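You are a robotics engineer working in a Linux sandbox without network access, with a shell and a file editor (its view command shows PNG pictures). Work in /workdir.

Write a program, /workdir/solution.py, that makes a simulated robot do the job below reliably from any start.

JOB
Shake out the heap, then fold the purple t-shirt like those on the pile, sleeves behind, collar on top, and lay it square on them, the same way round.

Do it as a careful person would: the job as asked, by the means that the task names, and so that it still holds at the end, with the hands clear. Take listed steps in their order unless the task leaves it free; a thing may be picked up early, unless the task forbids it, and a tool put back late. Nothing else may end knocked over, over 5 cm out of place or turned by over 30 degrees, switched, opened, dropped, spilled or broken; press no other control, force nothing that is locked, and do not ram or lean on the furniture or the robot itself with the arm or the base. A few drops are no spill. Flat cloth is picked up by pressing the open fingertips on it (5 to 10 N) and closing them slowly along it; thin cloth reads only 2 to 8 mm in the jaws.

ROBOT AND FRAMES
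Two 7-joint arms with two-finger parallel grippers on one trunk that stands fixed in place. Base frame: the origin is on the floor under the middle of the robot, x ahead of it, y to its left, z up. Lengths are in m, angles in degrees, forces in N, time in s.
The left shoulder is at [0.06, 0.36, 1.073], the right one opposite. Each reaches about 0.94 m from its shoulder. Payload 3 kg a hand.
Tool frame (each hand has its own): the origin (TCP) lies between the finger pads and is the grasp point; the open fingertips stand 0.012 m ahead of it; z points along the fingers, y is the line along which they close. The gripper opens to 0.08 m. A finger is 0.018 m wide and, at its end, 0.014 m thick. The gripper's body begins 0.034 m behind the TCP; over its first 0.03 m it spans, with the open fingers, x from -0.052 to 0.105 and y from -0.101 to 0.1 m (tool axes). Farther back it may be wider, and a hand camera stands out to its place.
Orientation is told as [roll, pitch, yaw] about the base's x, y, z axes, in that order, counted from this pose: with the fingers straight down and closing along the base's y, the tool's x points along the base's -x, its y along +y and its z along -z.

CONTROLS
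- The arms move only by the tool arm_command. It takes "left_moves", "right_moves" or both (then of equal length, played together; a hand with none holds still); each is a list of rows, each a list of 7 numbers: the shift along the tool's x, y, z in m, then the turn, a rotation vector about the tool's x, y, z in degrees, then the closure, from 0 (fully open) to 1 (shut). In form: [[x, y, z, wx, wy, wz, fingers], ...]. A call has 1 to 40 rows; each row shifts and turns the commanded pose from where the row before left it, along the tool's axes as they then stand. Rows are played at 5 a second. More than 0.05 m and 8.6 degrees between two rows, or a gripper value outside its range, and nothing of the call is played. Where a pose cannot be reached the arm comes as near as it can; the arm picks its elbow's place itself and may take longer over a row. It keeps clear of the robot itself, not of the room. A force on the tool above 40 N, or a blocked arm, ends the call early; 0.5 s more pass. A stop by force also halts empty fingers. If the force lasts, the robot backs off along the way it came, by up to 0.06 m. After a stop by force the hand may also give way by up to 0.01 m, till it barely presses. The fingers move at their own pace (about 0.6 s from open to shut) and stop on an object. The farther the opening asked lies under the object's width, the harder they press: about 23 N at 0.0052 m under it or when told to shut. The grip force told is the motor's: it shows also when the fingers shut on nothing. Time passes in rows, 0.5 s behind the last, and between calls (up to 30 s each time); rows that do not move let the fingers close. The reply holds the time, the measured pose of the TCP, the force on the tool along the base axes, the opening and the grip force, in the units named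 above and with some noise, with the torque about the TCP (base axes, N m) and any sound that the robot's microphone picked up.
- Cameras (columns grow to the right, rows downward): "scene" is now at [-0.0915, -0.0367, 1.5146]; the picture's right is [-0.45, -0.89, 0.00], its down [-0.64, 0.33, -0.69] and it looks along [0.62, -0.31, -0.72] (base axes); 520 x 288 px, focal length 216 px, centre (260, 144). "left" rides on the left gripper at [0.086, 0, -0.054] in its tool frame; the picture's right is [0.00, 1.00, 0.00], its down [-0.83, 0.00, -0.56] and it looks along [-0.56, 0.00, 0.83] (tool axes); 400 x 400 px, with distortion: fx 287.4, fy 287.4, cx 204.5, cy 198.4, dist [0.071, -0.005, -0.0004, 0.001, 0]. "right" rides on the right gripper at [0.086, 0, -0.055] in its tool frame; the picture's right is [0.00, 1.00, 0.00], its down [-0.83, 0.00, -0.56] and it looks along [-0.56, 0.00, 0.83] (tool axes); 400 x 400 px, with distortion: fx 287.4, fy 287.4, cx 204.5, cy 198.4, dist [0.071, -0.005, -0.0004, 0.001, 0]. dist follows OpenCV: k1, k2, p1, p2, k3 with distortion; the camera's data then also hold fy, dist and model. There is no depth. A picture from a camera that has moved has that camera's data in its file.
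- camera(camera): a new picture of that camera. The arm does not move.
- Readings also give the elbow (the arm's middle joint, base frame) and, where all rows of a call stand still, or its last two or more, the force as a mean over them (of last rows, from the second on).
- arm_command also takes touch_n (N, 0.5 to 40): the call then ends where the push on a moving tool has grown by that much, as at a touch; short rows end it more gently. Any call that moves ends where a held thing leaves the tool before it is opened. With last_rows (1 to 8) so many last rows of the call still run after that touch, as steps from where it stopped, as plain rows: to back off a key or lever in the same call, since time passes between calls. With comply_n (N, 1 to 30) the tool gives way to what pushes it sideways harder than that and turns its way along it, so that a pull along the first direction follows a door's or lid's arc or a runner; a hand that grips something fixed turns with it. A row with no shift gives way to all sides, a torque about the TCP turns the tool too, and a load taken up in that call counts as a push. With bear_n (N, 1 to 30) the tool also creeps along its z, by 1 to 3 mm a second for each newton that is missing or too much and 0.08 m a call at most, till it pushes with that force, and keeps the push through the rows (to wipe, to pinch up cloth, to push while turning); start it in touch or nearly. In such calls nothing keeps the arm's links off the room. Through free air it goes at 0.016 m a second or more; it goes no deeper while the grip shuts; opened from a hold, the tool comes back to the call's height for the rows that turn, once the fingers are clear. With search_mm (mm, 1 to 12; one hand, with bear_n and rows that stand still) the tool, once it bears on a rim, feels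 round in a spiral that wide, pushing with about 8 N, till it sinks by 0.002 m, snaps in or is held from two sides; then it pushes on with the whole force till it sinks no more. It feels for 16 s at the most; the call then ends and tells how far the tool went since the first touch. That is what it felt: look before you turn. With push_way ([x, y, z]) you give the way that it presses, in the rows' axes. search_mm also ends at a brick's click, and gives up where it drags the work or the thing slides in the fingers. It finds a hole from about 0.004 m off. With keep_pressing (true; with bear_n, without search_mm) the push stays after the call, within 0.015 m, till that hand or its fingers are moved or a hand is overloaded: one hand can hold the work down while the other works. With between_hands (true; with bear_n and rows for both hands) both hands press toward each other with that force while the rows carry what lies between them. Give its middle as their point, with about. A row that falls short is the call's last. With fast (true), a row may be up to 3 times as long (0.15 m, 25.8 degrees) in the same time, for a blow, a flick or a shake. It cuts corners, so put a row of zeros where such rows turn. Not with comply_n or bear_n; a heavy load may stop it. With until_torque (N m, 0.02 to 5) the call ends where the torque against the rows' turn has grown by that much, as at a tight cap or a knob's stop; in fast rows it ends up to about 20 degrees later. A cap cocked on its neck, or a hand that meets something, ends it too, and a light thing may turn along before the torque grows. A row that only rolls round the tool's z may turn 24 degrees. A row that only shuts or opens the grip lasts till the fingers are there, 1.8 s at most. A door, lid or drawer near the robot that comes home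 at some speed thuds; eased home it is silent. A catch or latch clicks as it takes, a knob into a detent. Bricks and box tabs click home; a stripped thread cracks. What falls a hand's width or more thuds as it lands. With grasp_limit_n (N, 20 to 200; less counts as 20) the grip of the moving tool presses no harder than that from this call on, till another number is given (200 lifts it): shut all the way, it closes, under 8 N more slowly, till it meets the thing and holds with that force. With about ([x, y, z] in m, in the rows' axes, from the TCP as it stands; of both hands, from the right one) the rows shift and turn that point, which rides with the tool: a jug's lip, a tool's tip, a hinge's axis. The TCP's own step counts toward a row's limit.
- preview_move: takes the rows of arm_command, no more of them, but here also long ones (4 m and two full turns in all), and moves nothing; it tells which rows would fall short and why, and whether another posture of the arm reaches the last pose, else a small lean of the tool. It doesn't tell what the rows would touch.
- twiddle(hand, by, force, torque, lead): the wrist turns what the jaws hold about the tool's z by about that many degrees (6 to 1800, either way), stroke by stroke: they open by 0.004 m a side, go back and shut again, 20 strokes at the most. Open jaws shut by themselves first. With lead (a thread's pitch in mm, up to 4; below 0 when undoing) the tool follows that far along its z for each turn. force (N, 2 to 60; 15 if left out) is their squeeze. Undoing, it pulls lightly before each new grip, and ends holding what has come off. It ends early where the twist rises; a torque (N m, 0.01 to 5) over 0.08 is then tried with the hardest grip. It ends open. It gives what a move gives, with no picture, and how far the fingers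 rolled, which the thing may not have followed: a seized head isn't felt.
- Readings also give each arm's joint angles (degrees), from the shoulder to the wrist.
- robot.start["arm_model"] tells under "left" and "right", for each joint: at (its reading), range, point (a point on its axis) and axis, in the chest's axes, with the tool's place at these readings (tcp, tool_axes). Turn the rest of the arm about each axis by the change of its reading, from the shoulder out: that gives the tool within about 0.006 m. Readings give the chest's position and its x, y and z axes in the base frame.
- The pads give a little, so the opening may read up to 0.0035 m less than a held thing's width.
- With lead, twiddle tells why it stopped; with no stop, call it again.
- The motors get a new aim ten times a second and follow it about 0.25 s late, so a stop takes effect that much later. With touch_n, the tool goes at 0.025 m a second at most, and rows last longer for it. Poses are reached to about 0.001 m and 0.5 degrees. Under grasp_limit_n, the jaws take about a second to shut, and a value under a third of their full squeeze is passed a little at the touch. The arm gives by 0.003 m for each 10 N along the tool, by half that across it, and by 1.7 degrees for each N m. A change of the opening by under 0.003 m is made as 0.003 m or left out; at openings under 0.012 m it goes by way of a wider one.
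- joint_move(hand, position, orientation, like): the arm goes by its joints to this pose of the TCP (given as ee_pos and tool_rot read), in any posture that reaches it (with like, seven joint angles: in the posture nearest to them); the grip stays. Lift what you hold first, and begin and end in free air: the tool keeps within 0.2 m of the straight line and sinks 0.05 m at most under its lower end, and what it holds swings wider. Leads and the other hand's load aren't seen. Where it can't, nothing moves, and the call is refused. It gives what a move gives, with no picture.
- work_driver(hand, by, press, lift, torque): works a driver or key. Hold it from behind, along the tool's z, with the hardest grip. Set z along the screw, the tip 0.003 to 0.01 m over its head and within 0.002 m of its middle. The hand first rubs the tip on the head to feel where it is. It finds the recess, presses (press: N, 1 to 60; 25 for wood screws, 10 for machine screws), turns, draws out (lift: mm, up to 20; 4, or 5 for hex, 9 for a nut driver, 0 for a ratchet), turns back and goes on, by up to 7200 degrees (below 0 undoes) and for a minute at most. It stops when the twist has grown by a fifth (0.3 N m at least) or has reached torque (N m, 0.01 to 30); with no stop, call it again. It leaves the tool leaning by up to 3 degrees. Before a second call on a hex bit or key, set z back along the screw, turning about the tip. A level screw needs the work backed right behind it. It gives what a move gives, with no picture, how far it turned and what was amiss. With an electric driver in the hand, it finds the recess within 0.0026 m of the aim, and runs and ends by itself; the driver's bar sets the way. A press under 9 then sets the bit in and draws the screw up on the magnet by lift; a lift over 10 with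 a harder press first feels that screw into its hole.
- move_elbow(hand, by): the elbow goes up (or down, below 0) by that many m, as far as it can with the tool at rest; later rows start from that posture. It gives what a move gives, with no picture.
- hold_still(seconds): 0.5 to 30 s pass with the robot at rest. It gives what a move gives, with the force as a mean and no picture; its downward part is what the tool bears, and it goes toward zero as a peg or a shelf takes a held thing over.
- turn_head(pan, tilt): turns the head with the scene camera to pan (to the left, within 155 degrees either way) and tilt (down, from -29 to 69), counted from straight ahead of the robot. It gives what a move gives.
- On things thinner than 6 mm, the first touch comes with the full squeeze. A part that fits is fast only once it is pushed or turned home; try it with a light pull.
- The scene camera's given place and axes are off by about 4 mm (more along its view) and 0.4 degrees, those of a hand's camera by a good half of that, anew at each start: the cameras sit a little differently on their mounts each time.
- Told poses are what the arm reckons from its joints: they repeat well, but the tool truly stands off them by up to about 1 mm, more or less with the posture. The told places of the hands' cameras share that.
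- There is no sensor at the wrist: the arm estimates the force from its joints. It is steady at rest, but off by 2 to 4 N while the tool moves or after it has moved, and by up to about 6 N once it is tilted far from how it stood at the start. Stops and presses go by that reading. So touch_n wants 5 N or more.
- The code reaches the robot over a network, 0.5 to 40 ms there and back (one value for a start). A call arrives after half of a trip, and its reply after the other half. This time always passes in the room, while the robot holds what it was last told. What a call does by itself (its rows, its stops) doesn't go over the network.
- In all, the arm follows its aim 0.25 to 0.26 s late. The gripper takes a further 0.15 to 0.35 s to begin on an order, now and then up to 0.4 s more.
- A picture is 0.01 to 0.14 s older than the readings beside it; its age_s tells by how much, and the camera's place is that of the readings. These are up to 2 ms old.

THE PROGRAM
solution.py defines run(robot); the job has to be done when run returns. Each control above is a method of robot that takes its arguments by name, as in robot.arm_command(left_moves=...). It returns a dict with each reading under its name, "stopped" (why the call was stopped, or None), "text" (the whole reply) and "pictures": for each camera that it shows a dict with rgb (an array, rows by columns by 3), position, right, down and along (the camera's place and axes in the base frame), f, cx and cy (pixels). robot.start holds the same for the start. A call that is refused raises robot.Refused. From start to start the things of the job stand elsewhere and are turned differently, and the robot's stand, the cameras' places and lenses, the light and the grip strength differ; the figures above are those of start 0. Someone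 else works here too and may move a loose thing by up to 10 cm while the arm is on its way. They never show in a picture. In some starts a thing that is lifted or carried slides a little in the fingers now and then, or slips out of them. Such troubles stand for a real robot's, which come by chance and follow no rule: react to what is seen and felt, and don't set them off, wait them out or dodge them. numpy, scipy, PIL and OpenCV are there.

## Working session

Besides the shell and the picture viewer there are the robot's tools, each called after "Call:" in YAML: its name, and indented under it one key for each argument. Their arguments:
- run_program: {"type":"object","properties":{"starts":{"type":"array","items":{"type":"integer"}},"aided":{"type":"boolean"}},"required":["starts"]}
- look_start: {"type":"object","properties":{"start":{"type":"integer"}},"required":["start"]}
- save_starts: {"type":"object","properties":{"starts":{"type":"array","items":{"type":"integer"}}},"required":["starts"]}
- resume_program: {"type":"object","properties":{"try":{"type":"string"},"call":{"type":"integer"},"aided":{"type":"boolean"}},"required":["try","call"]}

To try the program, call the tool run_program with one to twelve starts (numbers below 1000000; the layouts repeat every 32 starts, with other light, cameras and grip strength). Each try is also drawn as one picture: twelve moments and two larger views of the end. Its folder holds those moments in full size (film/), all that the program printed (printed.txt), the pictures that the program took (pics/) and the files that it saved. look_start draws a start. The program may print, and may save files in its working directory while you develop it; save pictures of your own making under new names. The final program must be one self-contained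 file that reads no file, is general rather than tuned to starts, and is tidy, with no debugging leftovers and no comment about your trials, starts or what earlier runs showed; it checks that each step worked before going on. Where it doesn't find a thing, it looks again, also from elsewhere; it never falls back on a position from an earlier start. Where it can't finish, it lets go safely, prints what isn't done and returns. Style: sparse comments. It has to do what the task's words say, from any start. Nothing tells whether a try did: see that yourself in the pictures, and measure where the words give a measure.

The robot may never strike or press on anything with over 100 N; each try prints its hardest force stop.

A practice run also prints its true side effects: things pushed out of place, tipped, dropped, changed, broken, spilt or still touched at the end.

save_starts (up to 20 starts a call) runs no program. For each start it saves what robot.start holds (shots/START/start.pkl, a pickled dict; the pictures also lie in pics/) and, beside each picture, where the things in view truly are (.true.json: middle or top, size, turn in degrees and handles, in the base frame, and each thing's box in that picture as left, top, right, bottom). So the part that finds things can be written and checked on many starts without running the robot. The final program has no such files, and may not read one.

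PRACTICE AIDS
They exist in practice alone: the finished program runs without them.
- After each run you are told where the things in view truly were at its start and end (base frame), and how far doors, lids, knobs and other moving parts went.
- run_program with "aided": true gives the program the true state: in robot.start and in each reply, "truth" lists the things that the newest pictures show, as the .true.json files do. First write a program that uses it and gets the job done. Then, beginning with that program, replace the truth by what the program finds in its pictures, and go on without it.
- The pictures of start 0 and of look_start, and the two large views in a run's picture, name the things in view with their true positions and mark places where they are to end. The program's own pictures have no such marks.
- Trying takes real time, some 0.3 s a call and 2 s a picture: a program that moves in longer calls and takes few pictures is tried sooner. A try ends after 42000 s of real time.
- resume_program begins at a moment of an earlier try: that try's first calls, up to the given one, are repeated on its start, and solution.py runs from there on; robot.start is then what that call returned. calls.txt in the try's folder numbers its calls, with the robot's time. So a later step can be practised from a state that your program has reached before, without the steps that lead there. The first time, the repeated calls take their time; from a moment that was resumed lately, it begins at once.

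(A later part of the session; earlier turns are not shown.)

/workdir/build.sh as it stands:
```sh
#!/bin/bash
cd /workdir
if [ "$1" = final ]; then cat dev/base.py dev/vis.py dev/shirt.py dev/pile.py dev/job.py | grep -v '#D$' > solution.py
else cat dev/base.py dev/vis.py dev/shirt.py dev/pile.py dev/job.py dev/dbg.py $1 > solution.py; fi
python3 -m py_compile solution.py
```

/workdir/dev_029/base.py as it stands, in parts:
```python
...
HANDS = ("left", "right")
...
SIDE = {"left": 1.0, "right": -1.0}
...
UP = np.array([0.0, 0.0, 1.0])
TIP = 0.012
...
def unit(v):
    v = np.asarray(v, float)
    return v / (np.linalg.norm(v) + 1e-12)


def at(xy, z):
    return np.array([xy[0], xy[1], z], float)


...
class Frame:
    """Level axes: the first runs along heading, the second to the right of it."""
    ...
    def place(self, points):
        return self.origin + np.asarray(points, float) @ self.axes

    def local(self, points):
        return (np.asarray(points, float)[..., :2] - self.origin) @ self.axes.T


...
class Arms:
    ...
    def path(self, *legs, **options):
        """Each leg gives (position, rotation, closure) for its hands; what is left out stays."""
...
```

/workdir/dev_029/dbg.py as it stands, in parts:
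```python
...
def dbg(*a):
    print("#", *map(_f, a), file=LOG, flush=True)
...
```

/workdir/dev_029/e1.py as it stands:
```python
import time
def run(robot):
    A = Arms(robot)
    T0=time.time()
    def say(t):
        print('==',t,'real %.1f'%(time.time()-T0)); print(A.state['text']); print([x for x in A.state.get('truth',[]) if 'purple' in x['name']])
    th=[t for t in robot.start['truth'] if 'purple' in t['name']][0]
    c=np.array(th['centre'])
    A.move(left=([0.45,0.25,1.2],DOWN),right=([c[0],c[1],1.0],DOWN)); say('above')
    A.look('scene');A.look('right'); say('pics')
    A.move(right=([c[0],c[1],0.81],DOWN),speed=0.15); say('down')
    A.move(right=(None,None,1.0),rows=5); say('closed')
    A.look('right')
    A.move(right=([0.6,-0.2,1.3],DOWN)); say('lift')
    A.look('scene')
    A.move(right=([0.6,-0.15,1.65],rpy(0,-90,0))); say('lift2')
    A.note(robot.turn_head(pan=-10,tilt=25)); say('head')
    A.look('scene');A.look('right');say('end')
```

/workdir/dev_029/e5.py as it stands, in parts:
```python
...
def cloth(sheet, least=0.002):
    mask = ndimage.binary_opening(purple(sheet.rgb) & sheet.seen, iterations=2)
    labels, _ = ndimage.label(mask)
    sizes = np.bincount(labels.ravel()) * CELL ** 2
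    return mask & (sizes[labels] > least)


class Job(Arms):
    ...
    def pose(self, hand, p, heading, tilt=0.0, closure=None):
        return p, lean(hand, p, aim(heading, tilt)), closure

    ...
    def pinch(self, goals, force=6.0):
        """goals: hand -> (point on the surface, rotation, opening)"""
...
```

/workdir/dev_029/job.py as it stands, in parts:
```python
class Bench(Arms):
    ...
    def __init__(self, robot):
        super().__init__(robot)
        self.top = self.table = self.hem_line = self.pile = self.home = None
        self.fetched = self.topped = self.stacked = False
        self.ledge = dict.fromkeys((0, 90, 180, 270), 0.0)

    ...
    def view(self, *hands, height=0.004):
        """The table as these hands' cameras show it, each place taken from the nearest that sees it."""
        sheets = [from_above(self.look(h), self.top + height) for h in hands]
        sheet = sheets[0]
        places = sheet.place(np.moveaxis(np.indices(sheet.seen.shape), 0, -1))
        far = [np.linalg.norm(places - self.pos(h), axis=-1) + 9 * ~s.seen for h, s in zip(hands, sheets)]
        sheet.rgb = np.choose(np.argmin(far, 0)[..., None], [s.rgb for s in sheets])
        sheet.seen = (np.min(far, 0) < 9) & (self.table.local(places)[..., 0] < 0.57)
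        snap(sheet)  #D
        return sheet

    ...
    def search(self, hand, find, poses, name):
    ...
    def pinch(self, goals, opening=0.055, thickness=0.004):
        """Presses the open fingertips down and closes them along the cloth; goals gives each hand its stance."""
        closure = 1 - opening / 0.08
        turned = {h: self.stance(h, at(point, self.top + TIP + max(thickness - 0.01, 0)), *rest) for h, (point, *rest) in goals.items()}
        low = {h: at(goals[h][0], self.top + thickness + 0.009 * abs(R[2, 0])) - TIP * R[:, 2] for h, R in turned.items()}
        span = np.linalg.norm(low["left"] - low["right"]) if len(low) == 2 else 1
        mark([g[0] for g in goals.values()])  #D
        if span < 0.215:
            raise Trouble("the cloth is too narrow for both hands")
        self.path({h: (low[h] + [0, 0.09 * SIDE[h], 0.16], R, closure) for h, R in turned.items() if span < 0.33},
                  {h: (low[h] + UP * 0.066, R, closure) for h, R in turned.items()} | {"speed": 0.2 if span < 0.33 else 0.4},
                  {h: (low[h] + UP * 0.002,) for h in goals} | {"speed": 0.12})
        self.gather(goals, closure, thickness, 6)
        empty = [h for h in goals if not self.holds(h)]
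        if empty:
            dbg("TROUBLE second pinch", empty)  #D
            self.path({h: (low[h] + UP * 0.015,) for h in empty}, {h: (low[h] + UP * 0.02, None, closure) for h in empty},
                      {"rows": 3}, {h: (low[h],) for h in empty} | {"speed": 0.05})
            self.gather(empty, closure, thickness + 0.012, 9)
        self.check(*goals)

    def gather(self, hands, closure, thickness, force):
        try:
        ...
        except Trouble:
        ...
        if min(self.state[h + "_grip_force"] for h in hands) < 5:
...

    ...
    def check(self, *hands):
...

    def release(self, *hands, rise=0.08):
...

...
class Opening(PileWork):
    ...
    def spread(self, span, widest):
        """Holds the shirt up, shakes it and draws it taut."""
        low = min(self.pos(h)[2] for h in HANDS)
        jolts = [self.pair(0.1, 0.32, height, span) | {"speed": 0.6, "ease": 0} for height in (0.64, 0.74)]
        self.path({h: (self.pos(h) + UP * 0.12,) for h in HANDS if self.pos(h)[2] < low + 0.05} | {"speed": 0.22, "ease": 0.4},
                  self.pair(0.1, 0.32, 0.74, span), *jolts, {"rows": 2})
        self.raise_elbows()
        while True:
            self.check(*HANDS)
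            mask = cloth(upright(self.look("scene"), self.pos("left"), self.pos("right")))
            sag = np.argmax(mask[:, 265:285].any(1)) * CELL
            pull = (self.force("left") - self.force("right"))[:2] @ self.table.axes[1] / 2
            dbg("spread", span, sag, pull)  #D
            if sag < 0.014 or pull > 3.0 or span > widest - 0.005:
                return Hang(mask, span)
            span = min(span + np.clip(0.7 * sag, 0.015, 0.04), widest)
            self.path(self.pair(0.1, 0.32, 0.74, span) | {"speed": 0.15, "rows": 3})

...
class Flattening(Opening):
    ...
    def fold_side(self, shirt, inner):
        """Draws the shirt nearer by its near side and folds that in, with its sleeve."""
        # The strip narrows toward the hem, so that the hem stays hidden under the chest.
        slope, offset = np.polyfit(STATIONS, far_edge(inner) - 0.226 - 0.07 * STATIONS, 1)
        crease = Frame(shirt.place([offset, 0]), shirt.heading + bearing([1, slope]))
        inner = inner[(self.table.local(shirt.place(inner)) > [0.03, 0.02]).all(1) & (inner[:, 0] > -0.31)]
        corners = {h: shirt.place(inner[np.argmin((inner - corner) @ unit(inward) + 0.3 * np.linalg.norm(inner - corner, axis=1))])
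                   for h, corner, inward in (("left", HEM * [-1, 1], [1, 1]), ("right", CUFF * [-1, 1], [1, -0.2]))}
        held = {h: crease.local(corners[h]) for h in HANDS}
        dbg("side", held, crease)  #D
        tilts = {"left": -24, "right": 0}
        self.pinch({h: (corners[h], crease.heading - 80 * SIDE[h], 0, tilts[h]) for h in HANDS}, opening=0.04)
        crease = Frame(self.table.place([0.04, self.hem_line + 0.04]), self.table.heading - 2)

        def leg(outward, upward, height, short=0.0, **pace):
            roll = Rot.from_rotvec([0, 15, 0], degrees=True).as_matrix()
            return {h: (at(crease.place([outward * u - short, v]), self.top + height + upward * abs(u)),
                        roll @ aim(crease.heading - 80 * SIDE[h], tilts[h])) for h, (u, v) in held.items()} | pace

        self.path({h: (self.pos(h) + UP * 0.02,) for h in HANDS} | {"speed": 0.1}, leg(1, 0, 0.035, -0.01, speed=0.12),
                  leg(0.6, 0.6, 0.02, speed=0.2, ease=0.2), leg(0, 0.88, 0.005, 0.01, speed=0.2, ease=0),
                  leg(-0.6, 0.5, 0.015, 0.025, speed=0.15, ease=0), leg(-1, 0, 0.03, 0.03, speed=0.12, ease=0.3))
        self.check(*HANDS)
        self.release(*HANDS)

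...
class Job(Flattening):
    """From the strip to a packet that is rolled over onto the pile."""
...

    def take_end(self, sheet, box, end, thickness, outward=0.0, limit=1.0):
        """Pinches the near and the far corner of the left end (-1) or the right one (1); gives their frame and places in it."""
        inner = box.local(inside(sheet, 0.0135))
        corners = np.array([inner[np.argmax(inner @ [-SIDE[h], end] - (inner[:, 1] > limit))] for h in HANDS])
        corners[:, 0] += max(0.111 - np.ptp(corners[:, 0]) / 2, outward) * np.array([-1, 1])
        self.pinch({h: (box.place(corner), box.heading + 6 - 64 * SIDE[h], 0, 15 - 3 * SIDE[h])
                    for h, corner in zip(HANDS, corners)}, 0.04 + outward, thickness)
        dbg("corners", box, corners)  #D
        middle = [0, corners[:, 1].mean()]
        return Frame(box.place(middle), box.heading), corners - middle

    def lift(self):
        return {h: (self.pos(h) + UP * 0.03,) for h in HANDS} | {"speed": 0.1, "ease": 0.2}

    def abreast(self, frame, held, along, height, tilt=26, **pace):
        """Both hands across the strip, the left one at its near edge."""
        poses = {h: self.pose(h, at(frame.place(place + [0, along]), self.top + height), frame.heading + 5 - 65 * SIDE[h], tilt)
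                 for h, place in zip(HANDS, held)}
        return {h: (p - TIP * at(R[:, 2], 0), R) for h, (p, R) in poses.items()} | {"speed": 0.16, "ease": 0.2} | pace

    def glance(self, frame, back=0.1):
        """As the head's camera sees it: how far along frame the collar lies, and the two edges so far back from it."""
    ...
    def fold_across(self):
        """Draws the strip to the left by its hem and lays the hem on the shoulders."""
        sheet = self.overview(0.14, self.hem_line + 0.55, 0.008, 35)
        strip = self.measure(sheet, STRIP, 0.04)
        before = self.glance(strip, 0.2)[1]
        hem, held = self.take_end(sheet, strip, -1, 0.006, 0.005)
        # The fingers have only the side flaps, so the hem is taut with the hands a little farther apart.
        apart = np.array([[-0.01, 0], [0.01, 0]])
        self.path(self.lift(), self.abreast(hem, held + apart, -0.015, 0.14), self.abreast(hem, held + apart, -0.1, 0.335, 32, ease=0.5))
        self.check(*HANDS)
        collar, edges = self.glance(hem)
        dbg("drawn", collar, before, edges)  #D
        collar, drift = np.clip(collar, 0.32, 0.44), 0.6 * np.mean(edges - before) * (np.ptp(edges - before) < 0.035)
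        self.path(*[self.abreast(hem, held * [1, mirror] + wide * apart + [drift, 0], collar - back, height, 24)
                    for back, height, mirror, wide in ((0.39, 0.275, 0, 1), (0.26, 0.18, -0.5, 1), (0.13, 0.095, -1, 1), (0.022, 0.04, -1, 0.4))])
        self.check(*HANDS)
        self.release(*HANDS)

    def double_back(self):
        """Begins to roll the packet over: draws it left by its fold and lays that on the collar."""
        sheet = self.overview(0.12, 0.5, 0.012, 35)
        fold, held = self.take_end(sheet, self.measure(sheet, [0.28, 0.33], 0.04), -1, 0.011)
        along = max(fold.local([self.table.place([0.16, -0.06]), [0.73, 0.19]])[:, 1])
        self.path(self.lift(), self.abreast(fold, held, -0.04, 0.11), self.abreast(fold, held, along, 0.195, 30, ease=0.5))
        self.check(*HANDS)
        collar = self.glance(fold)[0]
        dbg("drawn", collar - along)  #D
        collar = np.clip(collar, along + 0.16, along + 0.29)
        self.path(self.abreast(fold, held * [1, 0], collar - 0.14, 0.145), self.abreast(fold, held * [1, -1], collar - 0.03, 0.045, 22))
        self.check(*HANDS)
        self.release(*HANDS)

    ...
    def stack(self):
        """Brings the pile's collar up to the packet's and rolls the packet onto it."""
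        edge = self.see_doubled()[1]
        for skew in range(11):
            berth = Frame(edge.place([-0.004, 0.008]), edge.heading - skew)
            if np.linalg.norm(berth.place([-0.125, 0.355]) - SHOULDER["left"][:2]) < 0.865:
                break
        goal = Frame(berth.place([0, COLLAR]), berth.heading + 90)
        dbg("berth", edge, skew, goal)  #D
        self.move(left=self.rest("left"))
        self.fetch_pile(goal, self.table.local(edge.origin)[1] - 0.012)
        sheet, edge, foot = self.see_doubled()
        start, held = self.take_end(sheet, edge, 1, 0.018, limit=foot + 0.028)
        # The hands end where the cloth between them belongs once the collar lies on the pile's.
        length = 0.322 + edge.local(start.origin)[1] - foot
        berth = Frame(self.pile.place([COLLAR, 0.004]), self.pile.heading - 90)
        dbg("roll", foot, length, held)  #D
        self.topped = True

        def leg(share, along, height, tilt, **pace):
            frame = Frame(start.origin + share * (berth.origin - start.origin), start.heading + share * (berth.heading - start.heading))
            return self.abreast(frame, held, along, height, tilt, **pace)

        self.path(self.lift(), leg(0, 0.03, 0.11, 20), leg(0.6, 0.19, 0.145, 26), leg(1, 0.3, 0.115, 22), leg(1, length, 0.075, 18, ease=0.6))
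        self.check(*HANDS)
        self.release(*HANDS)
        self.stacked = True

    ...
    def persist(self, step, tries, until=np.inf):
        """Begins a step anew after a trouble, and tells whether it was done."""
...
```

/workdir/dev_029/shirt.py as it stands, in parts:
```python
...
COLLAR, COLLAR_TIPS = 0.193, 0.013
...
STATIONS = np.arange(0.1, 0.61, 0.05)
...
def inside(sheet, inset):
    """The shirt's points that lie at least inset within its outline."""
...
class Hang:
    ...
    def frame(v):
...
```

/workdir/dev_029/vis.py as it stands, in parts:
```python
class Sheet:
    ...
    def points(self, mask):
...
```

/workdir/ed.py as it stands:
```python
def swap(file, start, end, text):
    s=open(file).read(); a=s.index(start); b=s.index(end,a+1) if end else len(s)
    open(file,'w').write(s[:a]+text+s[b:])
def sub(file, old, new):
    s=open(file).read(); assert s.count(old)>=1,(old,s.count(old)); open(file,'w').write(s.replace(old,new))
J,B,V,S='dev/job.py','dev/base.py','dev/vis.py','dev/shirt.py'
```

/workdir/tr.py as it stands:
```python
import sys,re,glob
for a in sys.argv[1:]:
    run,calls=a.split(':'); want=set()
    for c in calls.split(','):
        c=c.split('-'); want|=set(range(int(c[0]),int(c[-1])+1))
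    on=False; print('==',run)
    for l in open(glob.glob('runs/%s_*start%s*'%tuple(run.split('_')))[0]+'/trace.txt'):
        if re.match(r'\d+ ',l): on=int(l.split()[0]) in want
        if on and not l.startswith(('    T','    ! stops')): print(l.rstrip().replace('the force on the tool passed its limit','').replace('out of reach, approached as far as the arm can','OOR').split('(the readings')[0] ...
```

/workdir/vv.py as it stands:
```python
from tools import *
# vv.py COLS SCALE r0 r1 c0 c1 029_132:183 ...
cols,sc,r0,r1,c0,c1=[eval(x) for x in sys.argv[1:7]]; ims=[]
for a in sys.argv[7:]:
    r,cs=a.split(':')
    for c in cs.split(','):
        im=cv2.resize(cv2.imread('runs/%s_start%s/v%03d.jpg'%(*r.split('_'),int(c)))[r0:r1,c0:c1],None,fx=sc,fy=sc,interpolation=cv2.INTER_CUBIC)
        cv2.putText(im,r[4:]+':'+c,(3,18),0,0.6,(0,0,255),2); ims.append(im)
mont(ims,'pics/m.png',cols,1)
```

View /workdir/pics/m.png

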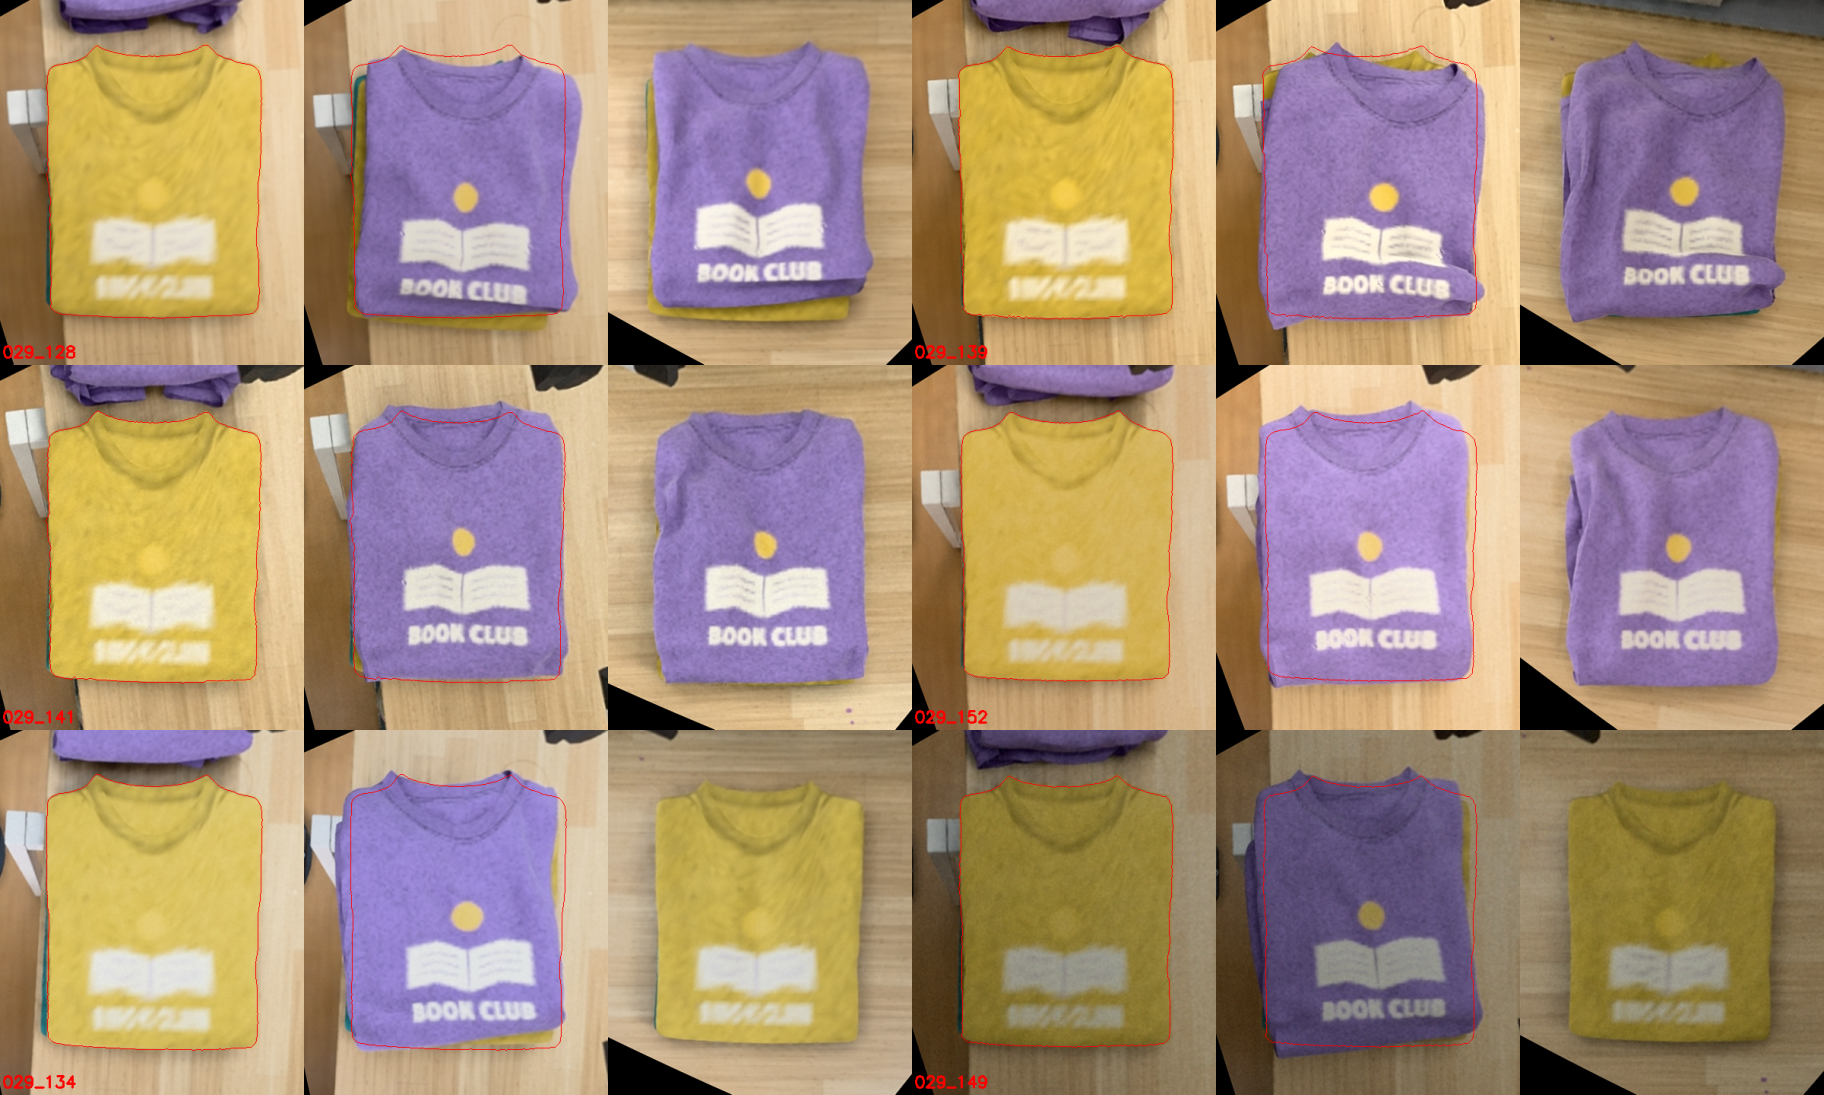

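```bash
cd /workdir && python3 t15.py 029 028 027 && cp pics/m.png pics/m2.png && python3 vv.py 6 1.9 170 360 130 290 029_128:171 029_132:156 029_134:160 029_136:143 029_139:169 029_141:134 029_143:320 029_146:258 029_149:319 029_150:230 029_152:155; python3 tr.py 029_139:159-169
```

```text
t84 w 4.0 3.4 drawn 0.206 true neck 0.189 z -0.001 hem-neck before [0.017 0.001] drawn [0.013 0.001] neck-end 0.024 neck moved [0.002 0.01 ] lat -0.015
t87 w 3.4 3.4 drawn 0.213 true neck 0.190 z 0.001 hem-neck before [ 0.02  -0.001] drawn [ 0.019 -0.001] neck-end 0.020 neck moved [-0.003  0.012] lat 0.003
101 w 4.0 4.7 drawn 0.230 true neck 0.191 z 0.003 hem-neck before [0.045 0.026] drawn [0.027 0.032] neck-end 0.002 neck moved [-0.001  0.01 ] lat -0.002
106 w 3.8 2.3 drawn 0.220 true neck 0.178 z 0.002 hem-neck before [-0.011  0.04 ] drawn [0.034 0.041] neck-end -0.002 neck moved [-0.001  0.007] lat -0.010
121 w 4.3 3.3 drawn 0.204 true neck 0.192 z 0.002 hem-neck before [ 0.022 -0.006] drawn [ 0.015 -0.005] neck-end 0.023 neck moved [0.001 0.004] lat 0.001
128 w 4.3 4.3 drawn 0.224 true neck 0.184 z 0.001 hem-neck before [0.045 0.02 ] drawn [0.039 0.024] neck-end 0.005 neck moved [0.001 0.014] lat -0.005
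132 w 3.4 3.6 drawn 0.208 true neck 0.192 z 0.002 hem-neck before [-0.001  0.016] drawn [-0.001  0.023] neck-end 0.026 neck moved [0.001 0.013] lat -0.002
134 w 4.9 4.0 drawn 0.231 true neck 0.194 z 0.003 hem-neck before [ 0.024 -0.002] drawn [ 0.02  -0.003] neck-end 0.007 neck moved [-0.004  0.012] lat -0.006
136 w 3.8 3.6 drawn 0.225 true neck 0.184 z 0.001 hem-neck before [0.025 0.016] drawn [0.025 0.017] neck-end 0.005 neck moved [0.    0.017] lat -0.005
139 w 4.4 4.4 drawn 0.213 true neck 0.177 z 0.002 hem-neck before [0.034 0.039] drawn [0.028 0.04 ] neck-end 0.010 neck moved [-0.002  0.015] lat 0.001
141 w 3.8 2.6 drawn 0.226 true neck 0.193 z 0.006 hem-neck before [0.031 0.023] drawn [0.024 0.024] neck-end 0.008 neck moved [0.002 0.01 ] lat -0.016
143 w 4.3 2.9 drawn 0.207 true neck 0.189 z 0.002 hem-neck before [0.02  0.007] drawn [0.018 0.012] neck-end 0.015 neck moved [-0.001  0.002] lat -0.011
146 w 6.6 2.3 drawn 0.204 true neck 0.178 z 0.002 hem-neck before [0.029 0.007] drawn [0.027 0.013] neck-end 0.010 neck moved [0.002 0.004] lat -0.037
149 w 4.1 2.4 drawn 0.218 true neck 0.187 z 0.002 hem-neck before [ 0.04  -0.016] drawn [ 0.03  -0.016] neck-end 0.010 neck moved [0.001 0.009] lat -0.015
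150 w 3.6 3.9 drawn 0.227 true neck 0.193 z 0.002 hem-neck before [0.028 0.005] drawn [0.024 0.008] neck-end 0.015 neck moved [0.005 0.018] lat -0.010
152 w 4.0 3.2 drawn 0.215 true neck 0.189 z 0.006 hem-neck before [0.031 0.011] drawn [0.03  0.013] neck-end 0.007 neck moved [-0.001  0.002] lat -0.007
== 029_139
159 294.4 look<view<overview ['right']
# box Frame([0.585,-0.162],0.0) [0.282,0.348]
160 298.4 pinch<take_end<double_back 17:41:09
    l [0.4564,-0.0151,0.7695] [0,-12,-57] F [0.5,-1.8,0.3] w 0.0398 0.0 e [0.22,0.19,1.3] q [46,31,0,132,21,5,-32]
    r [0.6999,-0.0118,0.7681] [0,-18,71] F [2.6,-0.7,3.1] w 0.0404 0.5 e [0.37,-0.34,1.16] q [-7,63,39,89,-38,31,-28]
161 301.8 grip<gather<pinch 17:44:05
    l [0.4589,-0.0159,0.7617] [0,-12,-57] F [0.9,-1.8,6.8] w 0.0054 10.6 e [0.23,0.19,1.3] q [45,33,1,131,22,4,-32]
    r [0.6999,-0.0109,0.7655] [0,-18,71] F [-1.8,-0.8,5.9] w 0.0048 24.2 e [0.37,-0.34,1.16] q [-6,63,39,88,-38,31,-28]
# corners Frame([0.5849,-0.1495],1.0) [[-0.1245,-0.1337],[0.1197,-0.1393]]
162 304.7 double_back<fold<persist 17:46:14
    l [0.4502,0.1874,0.9341] [-0,-30,-59] F [2.7,-3.6,-3.2] w 0.0044 24.1 e [0.11,0.43,1.39] q [-103,19,125,163,32,5,-70]
    r [0.6967,0.1859,0.9355] [-0,-30,71] F [0.2,-0.3,0.2] w 0.0044 24.2 e [0.35,-0.25,1.17] q [10,62,46,68,-32,38,-22]
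163 304.7 look<glance<double_back ['scene']
# drawn 0.2126
164 307.0 double_back<fold<persist 17:48:20
    l [0.4567,0.0088,0.7884] [0,-22,-59] F [1.9,0.4,-0.3] w 0.0044 24.0 e [0.26,0.25,1.31] q [21,31,25,138,38,-10,-57]
    r [0.6994,-0.0003,0.788] [0,-22,71] F [-1.1,1.3,1.5] w 0.0044 24.2 e [0.37,-0.35,1.17] q [-8,61,40,91,-36,27,-28]
165 309.5 release<double_back<fold 17:50:01
    l [0.4573,0.0087,0.8668] [0,-22,-59] F [-0.4,-1.3,-2.1] w 0.0404 0.0 e [0.19,0.26,1.36] q [30,15,15,142,36,2,-51]
    r [0.7004,-0.0003,0.8681] [0,-22,71] F [0.9,-0.5,1.2] w 0.0404 0.1 e [0.36,-0.36,1.21] q [-12,54,46,94,-34,33,-28]
166 311.8 overview<see_doubled<stack 17:50:04
    l [0.5469,0.0603,1.192] [0,8,0] F [0.4,-0.4,-1.6] w 0.08 0.1 e [0.17,0.31,1.38] q [12,7,19,91,2,89,32]
    r [0.5466,-0.3197,1.193] [-0,8,-0] F [3.5,-0.5,-1.2] w 0.08 0.1 e [0.1,-0.28,1.39] q [-63,-18,59,108,14,89,-8]
167 313.7 unwind<overview<see_doubled 17:50:06
    l [0.547,0.0599,1.192] [0,8,-0] F [1.2,0.1,-0.9] w 0.08 0.1 e [0.17,0.31,1.38] q [12,7,19,92,2,89,31]
    r [0.5473,-0.3195,1.192] [-0,8,-0] F [2.6,-0.4,0.5] w 0.08 0.1 e [0.1,-0.33,1.4] q [-27,-9,29,108,5,88,1]
168 313.7 look<view<overview ['left']
169 313.7 look<view<overview ['right']
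# box Frame([0.5878,0.0487],-8.8) [0.2788,0.1844]
# berth Frame([0.5812,-0.0479],-4.3) 0 Frame([0.5621,-0.248],85.7)
```

View /workdir/pics/m.png

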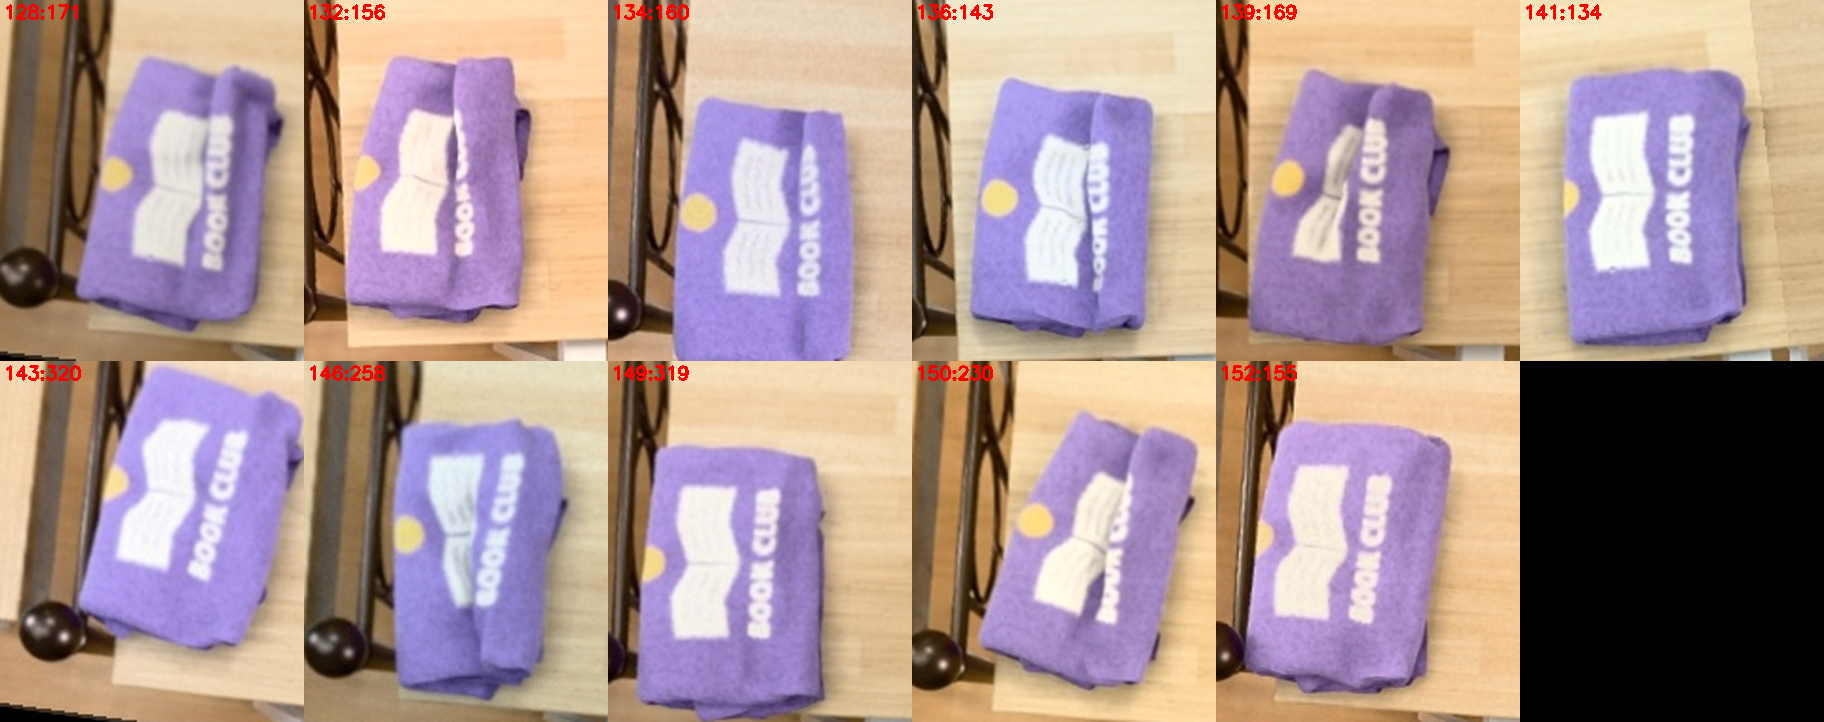

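View /workdir/pics/m2.png

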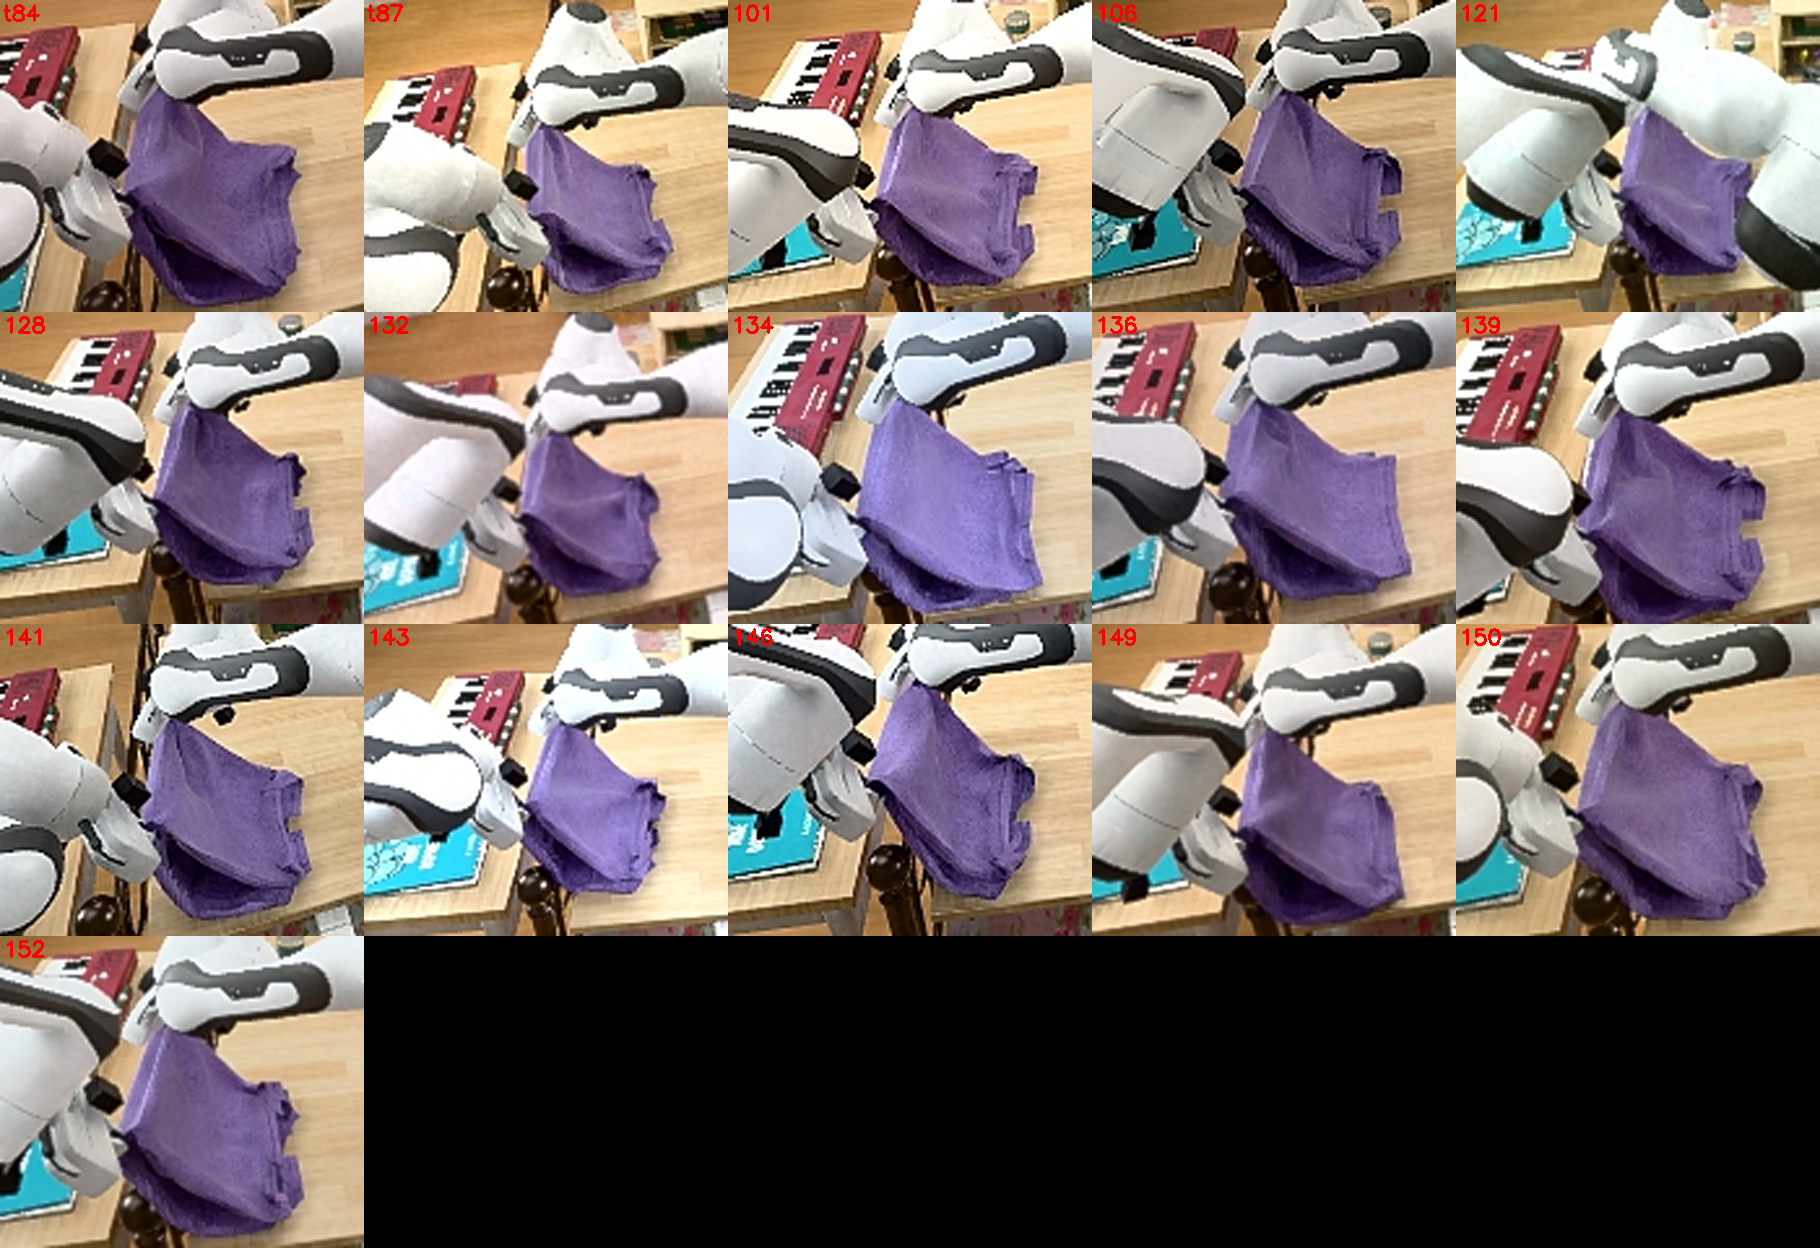

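```bash
cd /workdir && cat > /tmp/e.py <<'E'
from ed import *
# second pinch nearer the cloth's middle
sub(J,"self.top = self.table = self.hem_line = self.pile = self.home = None","self.top = self.table = self.hem_line = self.pile = self.home = self.sheet = None")
sub(J,"        sheet = sheets[0]\n","        sheet = self.sheet = sheets[0]\n")
swap(J,'            dbg("TROUBLE second pinch"','            self.gather(empty','''            dbg("TROUBLE second pinch", empty)  #D
            middle = self.sheet.points(cloth(self.sheet)).mean(0)
            again = {h: low[h] + 0.012 * unit(at(middle - low[h], 0)) for h in empty}
            self.path({h: (low[h] + UP * 0.015,) for h in empty}, {h: (again[h] + UP * 0.02, None, closure) for h in empty},
                      {"rows": 3}, {h: (again[h],) for h in empty} | {"speed": 0.05})
''')
swap(J,'    def take_end(','    def lift(','''    def take_end(self, sheet, box, end, thickness, shift=0.0, opening=0.04, limit=1.0):
        """Pinches the near and the far corner of the left end (-1) or the right one (1); gives their frame and places in it."""
        inner = box.local(inside(sheet, 0.0135))
        corners = np.array([inner[np.argmax(inner @ [-SIDE[h], end] - (inner[:, 1] > limit))] for h in HANDS]) + shift
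        corners[:, 0] += max(0.111 - np.ptp(corners[:, 0]) / 2, 0) * np.array([-1, 1])
        self.pinch({h: (box.place(corner), box.heading + 6 - 64 * SIDE[h], 0, 15 - 3 * SIDE[h])
                    for h, corner in zip(HANDS, corners)}, opening, thickness)
        dbg("corners", box, corners)  #D
        middle = [0, corners[:, 1].mean()]
        return Frame(box.place(middle), box.heading), corners - middle

''')
swap(J,'    def abreast(','        return {h: (p - TIP','''    def abreast(self, frame, held, along, height, tilt=26, roll=0, **pace):
        """Both hands across the strip, the left one at its near edge; roll turns the fingers of both to the right."""
        poses = {h: self.pose(h, at(frame.place(place + [0, along]), self.top + height), frame.heading + 5 - 65 * SIDE[h],
                              tilt + roll * SIDE[h]) for h, place in zip(HANDS, held)}
''')
sub(J,"self.take_end(sheet, strip, -1, 0.006, 0.005)","self.take_end(sheet, strip, -1, 0.006, [[-0.003, 0.008], [0.005, 0.004]], 0.045)")
sub(J,"self.take_end(sheet, edge, 1, 0.018, limit=foot + 0.028)","self.take_end(sheet, edge, 1, 0.018, [[0.004, 0], [-0.013, 0]], 0.047, foot + 0.028)")
sub(J,"0.226 - 0.07 * STATIONS","0.236 - 0.05 * STATIONS")
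swap(J,"        collar = self.glance(fold)[0]","        self.check(*HANDS)\n        self.release(*HANDS)\n\n    def see_doubled",'''        self.glance(fold)  #D
        # The hands roll with the cloth and come down flatly, so that it lands without a pleat.
        self.path(*[self.abreast(fold, held * [1, mirror], along + run, height, 14, 16)
                    for run, height, mirror in ((0.06, 0.14, 0), (0.135, 0.09, -0.5), (0.187, 0.042, -1))])
''')
sub(J,"self.pile.place([COLLAR, 0.004])","self.pile.place([COLLAR, 0.01])")
E
PYTHONPATH=. python3 /tmp/e.py
cat > mkx.py <<'E'
# mkx.py RUN CALL 'steps' -> dev/x8.py (resume harness)
import sys,re
run,call,steps=sys.argv[1],int(sys.argv[2]),sys.argv[3]
txt=open('runs/%s_start%s/trace.txt'%tuple(run.split('_'))).read()
txt=txt[:txt.index('\n%d '%(call+1))]
top,table,home=re.search(r'# survey (\S+) (\S+) (\S+)',txt).groups()
pile=re.findall(r'# pile (\S+)',txt)[-1]
open('dev/x8.py','w').write(f'''

def run(robot):
    job = Job(robot)
    job.top, job.table, job.home, job.pile = {top}, {table}, {home}, {pile}
    job.hem_line = max(0.035, job.table.local([0.7, 0.12])[1])
    dbg("survey", job.top, job.table, job.home)
    def back():
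        {steps}
    job.persist(back, 1)
''')
E
python3 mkx.py 029_139 159 'job.double_back(); job.see_doubled()' && ./build.sh dev/x8.py && cat dev/x8.py && sed -n 155,163p runs/029_start139/calls.txt | cut -c1-150; ls runs | tail -22
```

```text
def run(robot):
    job = Job(robot)
    job.top, job.table, job.home, job.pile = 0.7422, Frame([0.4487,0.16],-0.2), Frame([0.8008,-0.6625],6.7), Frame([0.8117,-0.7783],3.3)
    job.hem_line = max(0.035, job.table.local([0.7, 0.12])[1])
    dbg("survey", job.top, job.table, job.home)
    def back():
        job.double_back(); job.see_doubled()
    job.persist(back, 1)
155 288.0 s arm_command
156 290.1 s arm_command
157 294.4 s joint_move
158 294.5 s camera
159 294.5 s camera
160 298.4 s arm_command
161 301.8 s arm_command
162 304.7 s arm_command
163 304.8 s camera
027_start76
027_start84
027_start87
027_start94
028_start101
028_start106
028_start112
028_start115
028_start121
028_start127
029_start128
029_start132
029_start134
029_start136
029_start139
029_start141
029_start143
029_start145
029_start146
029_start149
029_start150
029_start152
```

```bash
cd /workdir && PYTHONPATH=. python3 -c "
from ed import *
sub(J,'(0.022, 0.04, -1, 0.4)','(0.028, 0.04, -1, 0.4)')"
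cat > mkx.py <<'E'
# mkx.py 'steps' RUN:CALL ... -> dev/x8.py (resume harness)
import sys,re
rows=[]
for a in sys.argv[2:]:
    run,call=a.split(':'); call=int(call)
    txt=open('runs/%s_start%s/trace.txt'%tuple(run.split('_'))).read()
    t=re.search(r'\n%d (\S+) '%call,txt)[1]
    txt=txt[:txt.index('\n%d '%(call+1))]
    rows.append('(%s, %s, %s)'%(t,', '.join(re.search(r'# survey (\S+) (\S+) (\S+)',txt).groups()),re.findall(r'# pile (\S+)',txt)[-1]))
open('dev/x8.py','w').write(f'''

def run(robot):
    job = Job(robot)
    _, job.top, job.table, job.home, job.pile = min([{", ".join(rows)}], key=lambda r: abs(r[0] - robot.start["time"]))
    job.hem_line = max(0.035, job.table.local([0.7, 0.12])[1])
    dbg("survey", job.top, job.table, job.home)
    dbg("time", robot.start["time"])
    def back():
        {sys.argv[1]}
    job.persist(back, 1)
''')
E
python3 mkx.py 'job.double_back(); job.stack(); job.judge()' 029_139:159 029_132:146 && ./build.sh dev/x8.py && cat dev/x8.py; ls -d runs/*resum* runs/*from* 2>/dev/null; ls runs | head -80; for d in runs/02[0-6]*; do head -1 $d/trace.txt | cut -c1-80; done
```

```text
def run(robot):
    job = Job(robot)
    _, job.top, job.table, job.home, job.pile = min([(294.4, 0.7422, Frame([0.4487,0.16],-0.2), Frame([0.8008,-0.6625],6.7), Frame([0.8117,-0.7783],3.3)), (259.9, 0.7517, Frame([0.4451,0.1476],2.0), Frame([0.7417,-0.5743],4.1), Frame([0.7556,-0.7628],0.5))], key=lambda r: abs(r[0] - robot.start["time"]))
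    job.hem_line = max(0.035, job.table.local([0.7, 0.12])[1])
    dbg("survey", job.top, job.table, job.home)
    dbg("time", robot.start["time"])
    def back():
        job.double_back(); job.stack(); job.judge()
    job.persist(back, 1)
002_start1
004_start0
005_start0
005_start1
005_start6
005_start9
006_start9
007_start0
007_start1
007_start10
007_start11
007_start2
007_start3
007_start4
007_start5
007_start6
007_start7
007_start8
007_start9
008_start0
008_start1
008_start2
008_start4
008_start8
008_start9
009_start2
009_start9
010_start0
010_start1
010_start2
010_start4
010_start8
010_start9
011_start0
011_start1
011_start10
011_start11
011_start2
011_start3
011_start4
011_start5
011_start6
011_start7
011_start8
011_start9
012_start0
012_start1
012_start2
012_start4
012_start5
012_start8
013_start0
013_start4
013_start9
014_start0
014_start2
014_start4
014_start9
015_start4
016_start0
016_start4
016_start7
016_start9
017_start4
017_start9
018_start0
018_start1
018_start3
018_start4
018_start6
018_start7
019_start2
020_start2
021_start2
022_start2
023_start2
024_start11
024_start14
024_start2
024_start27
1 184.2 soft<overview<inspect 06:15:54 
1 184.2 soft<overview<inspect 06:28:03 
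1 184.2 soft<overview<inspect 06:48:16 
1 184.2 soft<overview<inspect 06:52:49 
1 1.8 survey 07:18:59 
1 1.5 survey 07:19:00 
1 1.6 survey 07:19:00 
1 2.7 survey 07:18:58 
1 1.9 survey 07:18:59 
1 1.4 survey 07:19:00 
1 184.3 overview<inspect<back 07:43:37 
1 1.8 survey<persist 08:43:01 
1 2.0 survey<persist 08:43:01 
1 1.7 survey<persist 08:43:01 
1 1.7 survey<persist 08:43:01 
1 1.7 survey<persist 08:43:01 
1 1.6 survey<persist 08:43:01 
```

Call:
resume_program:
  try: "029_start139"
  call: 159
  aided: true

```text
start 139: the program ran to its end; ended at 284 s after 3 calls; force stops 2, the hardest at 816 N; side effects: tee pile was pushed out of place; picture: runs/030_start139/film.png
truly, at the start (base frame, m): purple t-shirt middle [0.687, -0.242, 0.785], its own corners (two of the hem, then the upper outer ends) [[0.793, -0.194, 0.744], [0.729, -0.202, 0.744], [0.629, -0.124, 0.753], [0.709, -0.167, 0.744]], the middle of its top edge [0.611, -0.249, 0.766], 13% lying open
truly, at the end (base frame, m): purple t-shirt middle [0.635, -0.516, 0.757], its own corners (two of the hem, then the upper outer ends) [[0.633, -0.195, 0.75], [0.429, -0.245, 0.714], [0.483, -0.703, 0.744], [0.682, -0.649, 0.783]], the middle of its top edge [0.679, -0.727, 0.783], 47% lying open
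truly, parts that move: high A sharp key turns from 0 (shut) to 5 (open) degrees: -0 at the start, -0 to -0 on the way, -0 at the end; high G sharp key turns from 0 (shut) to 5 (open) degrees: -0 at the start, -0 to -0 on the way, -0 at the end; high F sharp key turns from 0 (shut) to 5 (open) degrees: -0 at the start, -0 to -0 on the way, -0 at the end; high D sharp key turns from 0 (shut) to 5 (open) degrees: -0 at the start, -0 to -0 on the way, -0 at the end; top C key turns from 0 (shut) to 5 (open) degrees: -0 at the start, -0 to -0 on the way, -0 at the end; high B key turns from 0 (shut) to 5 (open) degrees: -0 at the start, -0 to -0 on the way, -0 at the end; high C sharp key turns from 0 (shut) to 5 (open) degrees: -0 at the start, -0 to -0 on the way, -0 at the end; high A key turns from 0 (shut) to 5 (open) degrees: -0 at the start, -0 to -0 on the way, -0 at the end
back: a fold came out the wrong size
```

Call:
resume_program:
  try: "029_start132"
  call: 146
  aided: true

```text
start 132: the program ran to its end; ended at 258 s after 3 calls; force stops 0; side effects: tee pile was pushed out of place; picture: runs/031_start132/film.png
truly, at the start (base frame, m): purple t-shirt middle [0.689, -0.244, 0.794], its own corners (two of the hem, then the upper outer ends) [[0.548, -0.233, 0.754], [0.686, -0.227, 0.754], [0.623, -0.339, 0.755], [0.604, -0.184, 0.753]], the middle of its top edge [0.827, -0.222, 0.761], 13% lying open; folded yellow t-shirt middle [0.747, -0.577, 0.782], turned -86.0 degrees; folded teal t-shirt middle [0.754, -0.583, 0.762], turned -89.0 degrees
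truly, at the end (base frame, m): purple t-shirt middle [0.676, -0.152, 0.768], its own corners (two of the hem, then the upper outer ends) [[0.796, 0.012, 0.754], [0.667, -0.289, 0.785], [0.577, -0.229, 0.758], [0.587, -0.252, 0.77]], the middle of its top edge [0.637, -0.346, 0.754], 27% lying open
truly, parts that move: top C key turns from 0 (shut) to 5 (open) degrees: -0 at the start, -0 to -0 on the way, -0 at the end; high B key turns from 0 (shut) to 5 (open) degrees: -0 at the start, -0 to -0 on the way, -0 at the end; high E key turns from 0 (shut) to 5 (open) degrees: -0 at the start, -0 to -0 on the way, -0 at the end; middle B key turns from 0 (shut) to 5 (open) degrees: -0 at the start, -0 to -0 on the way, -0 at the end
back: a fold came out the wrong size
```

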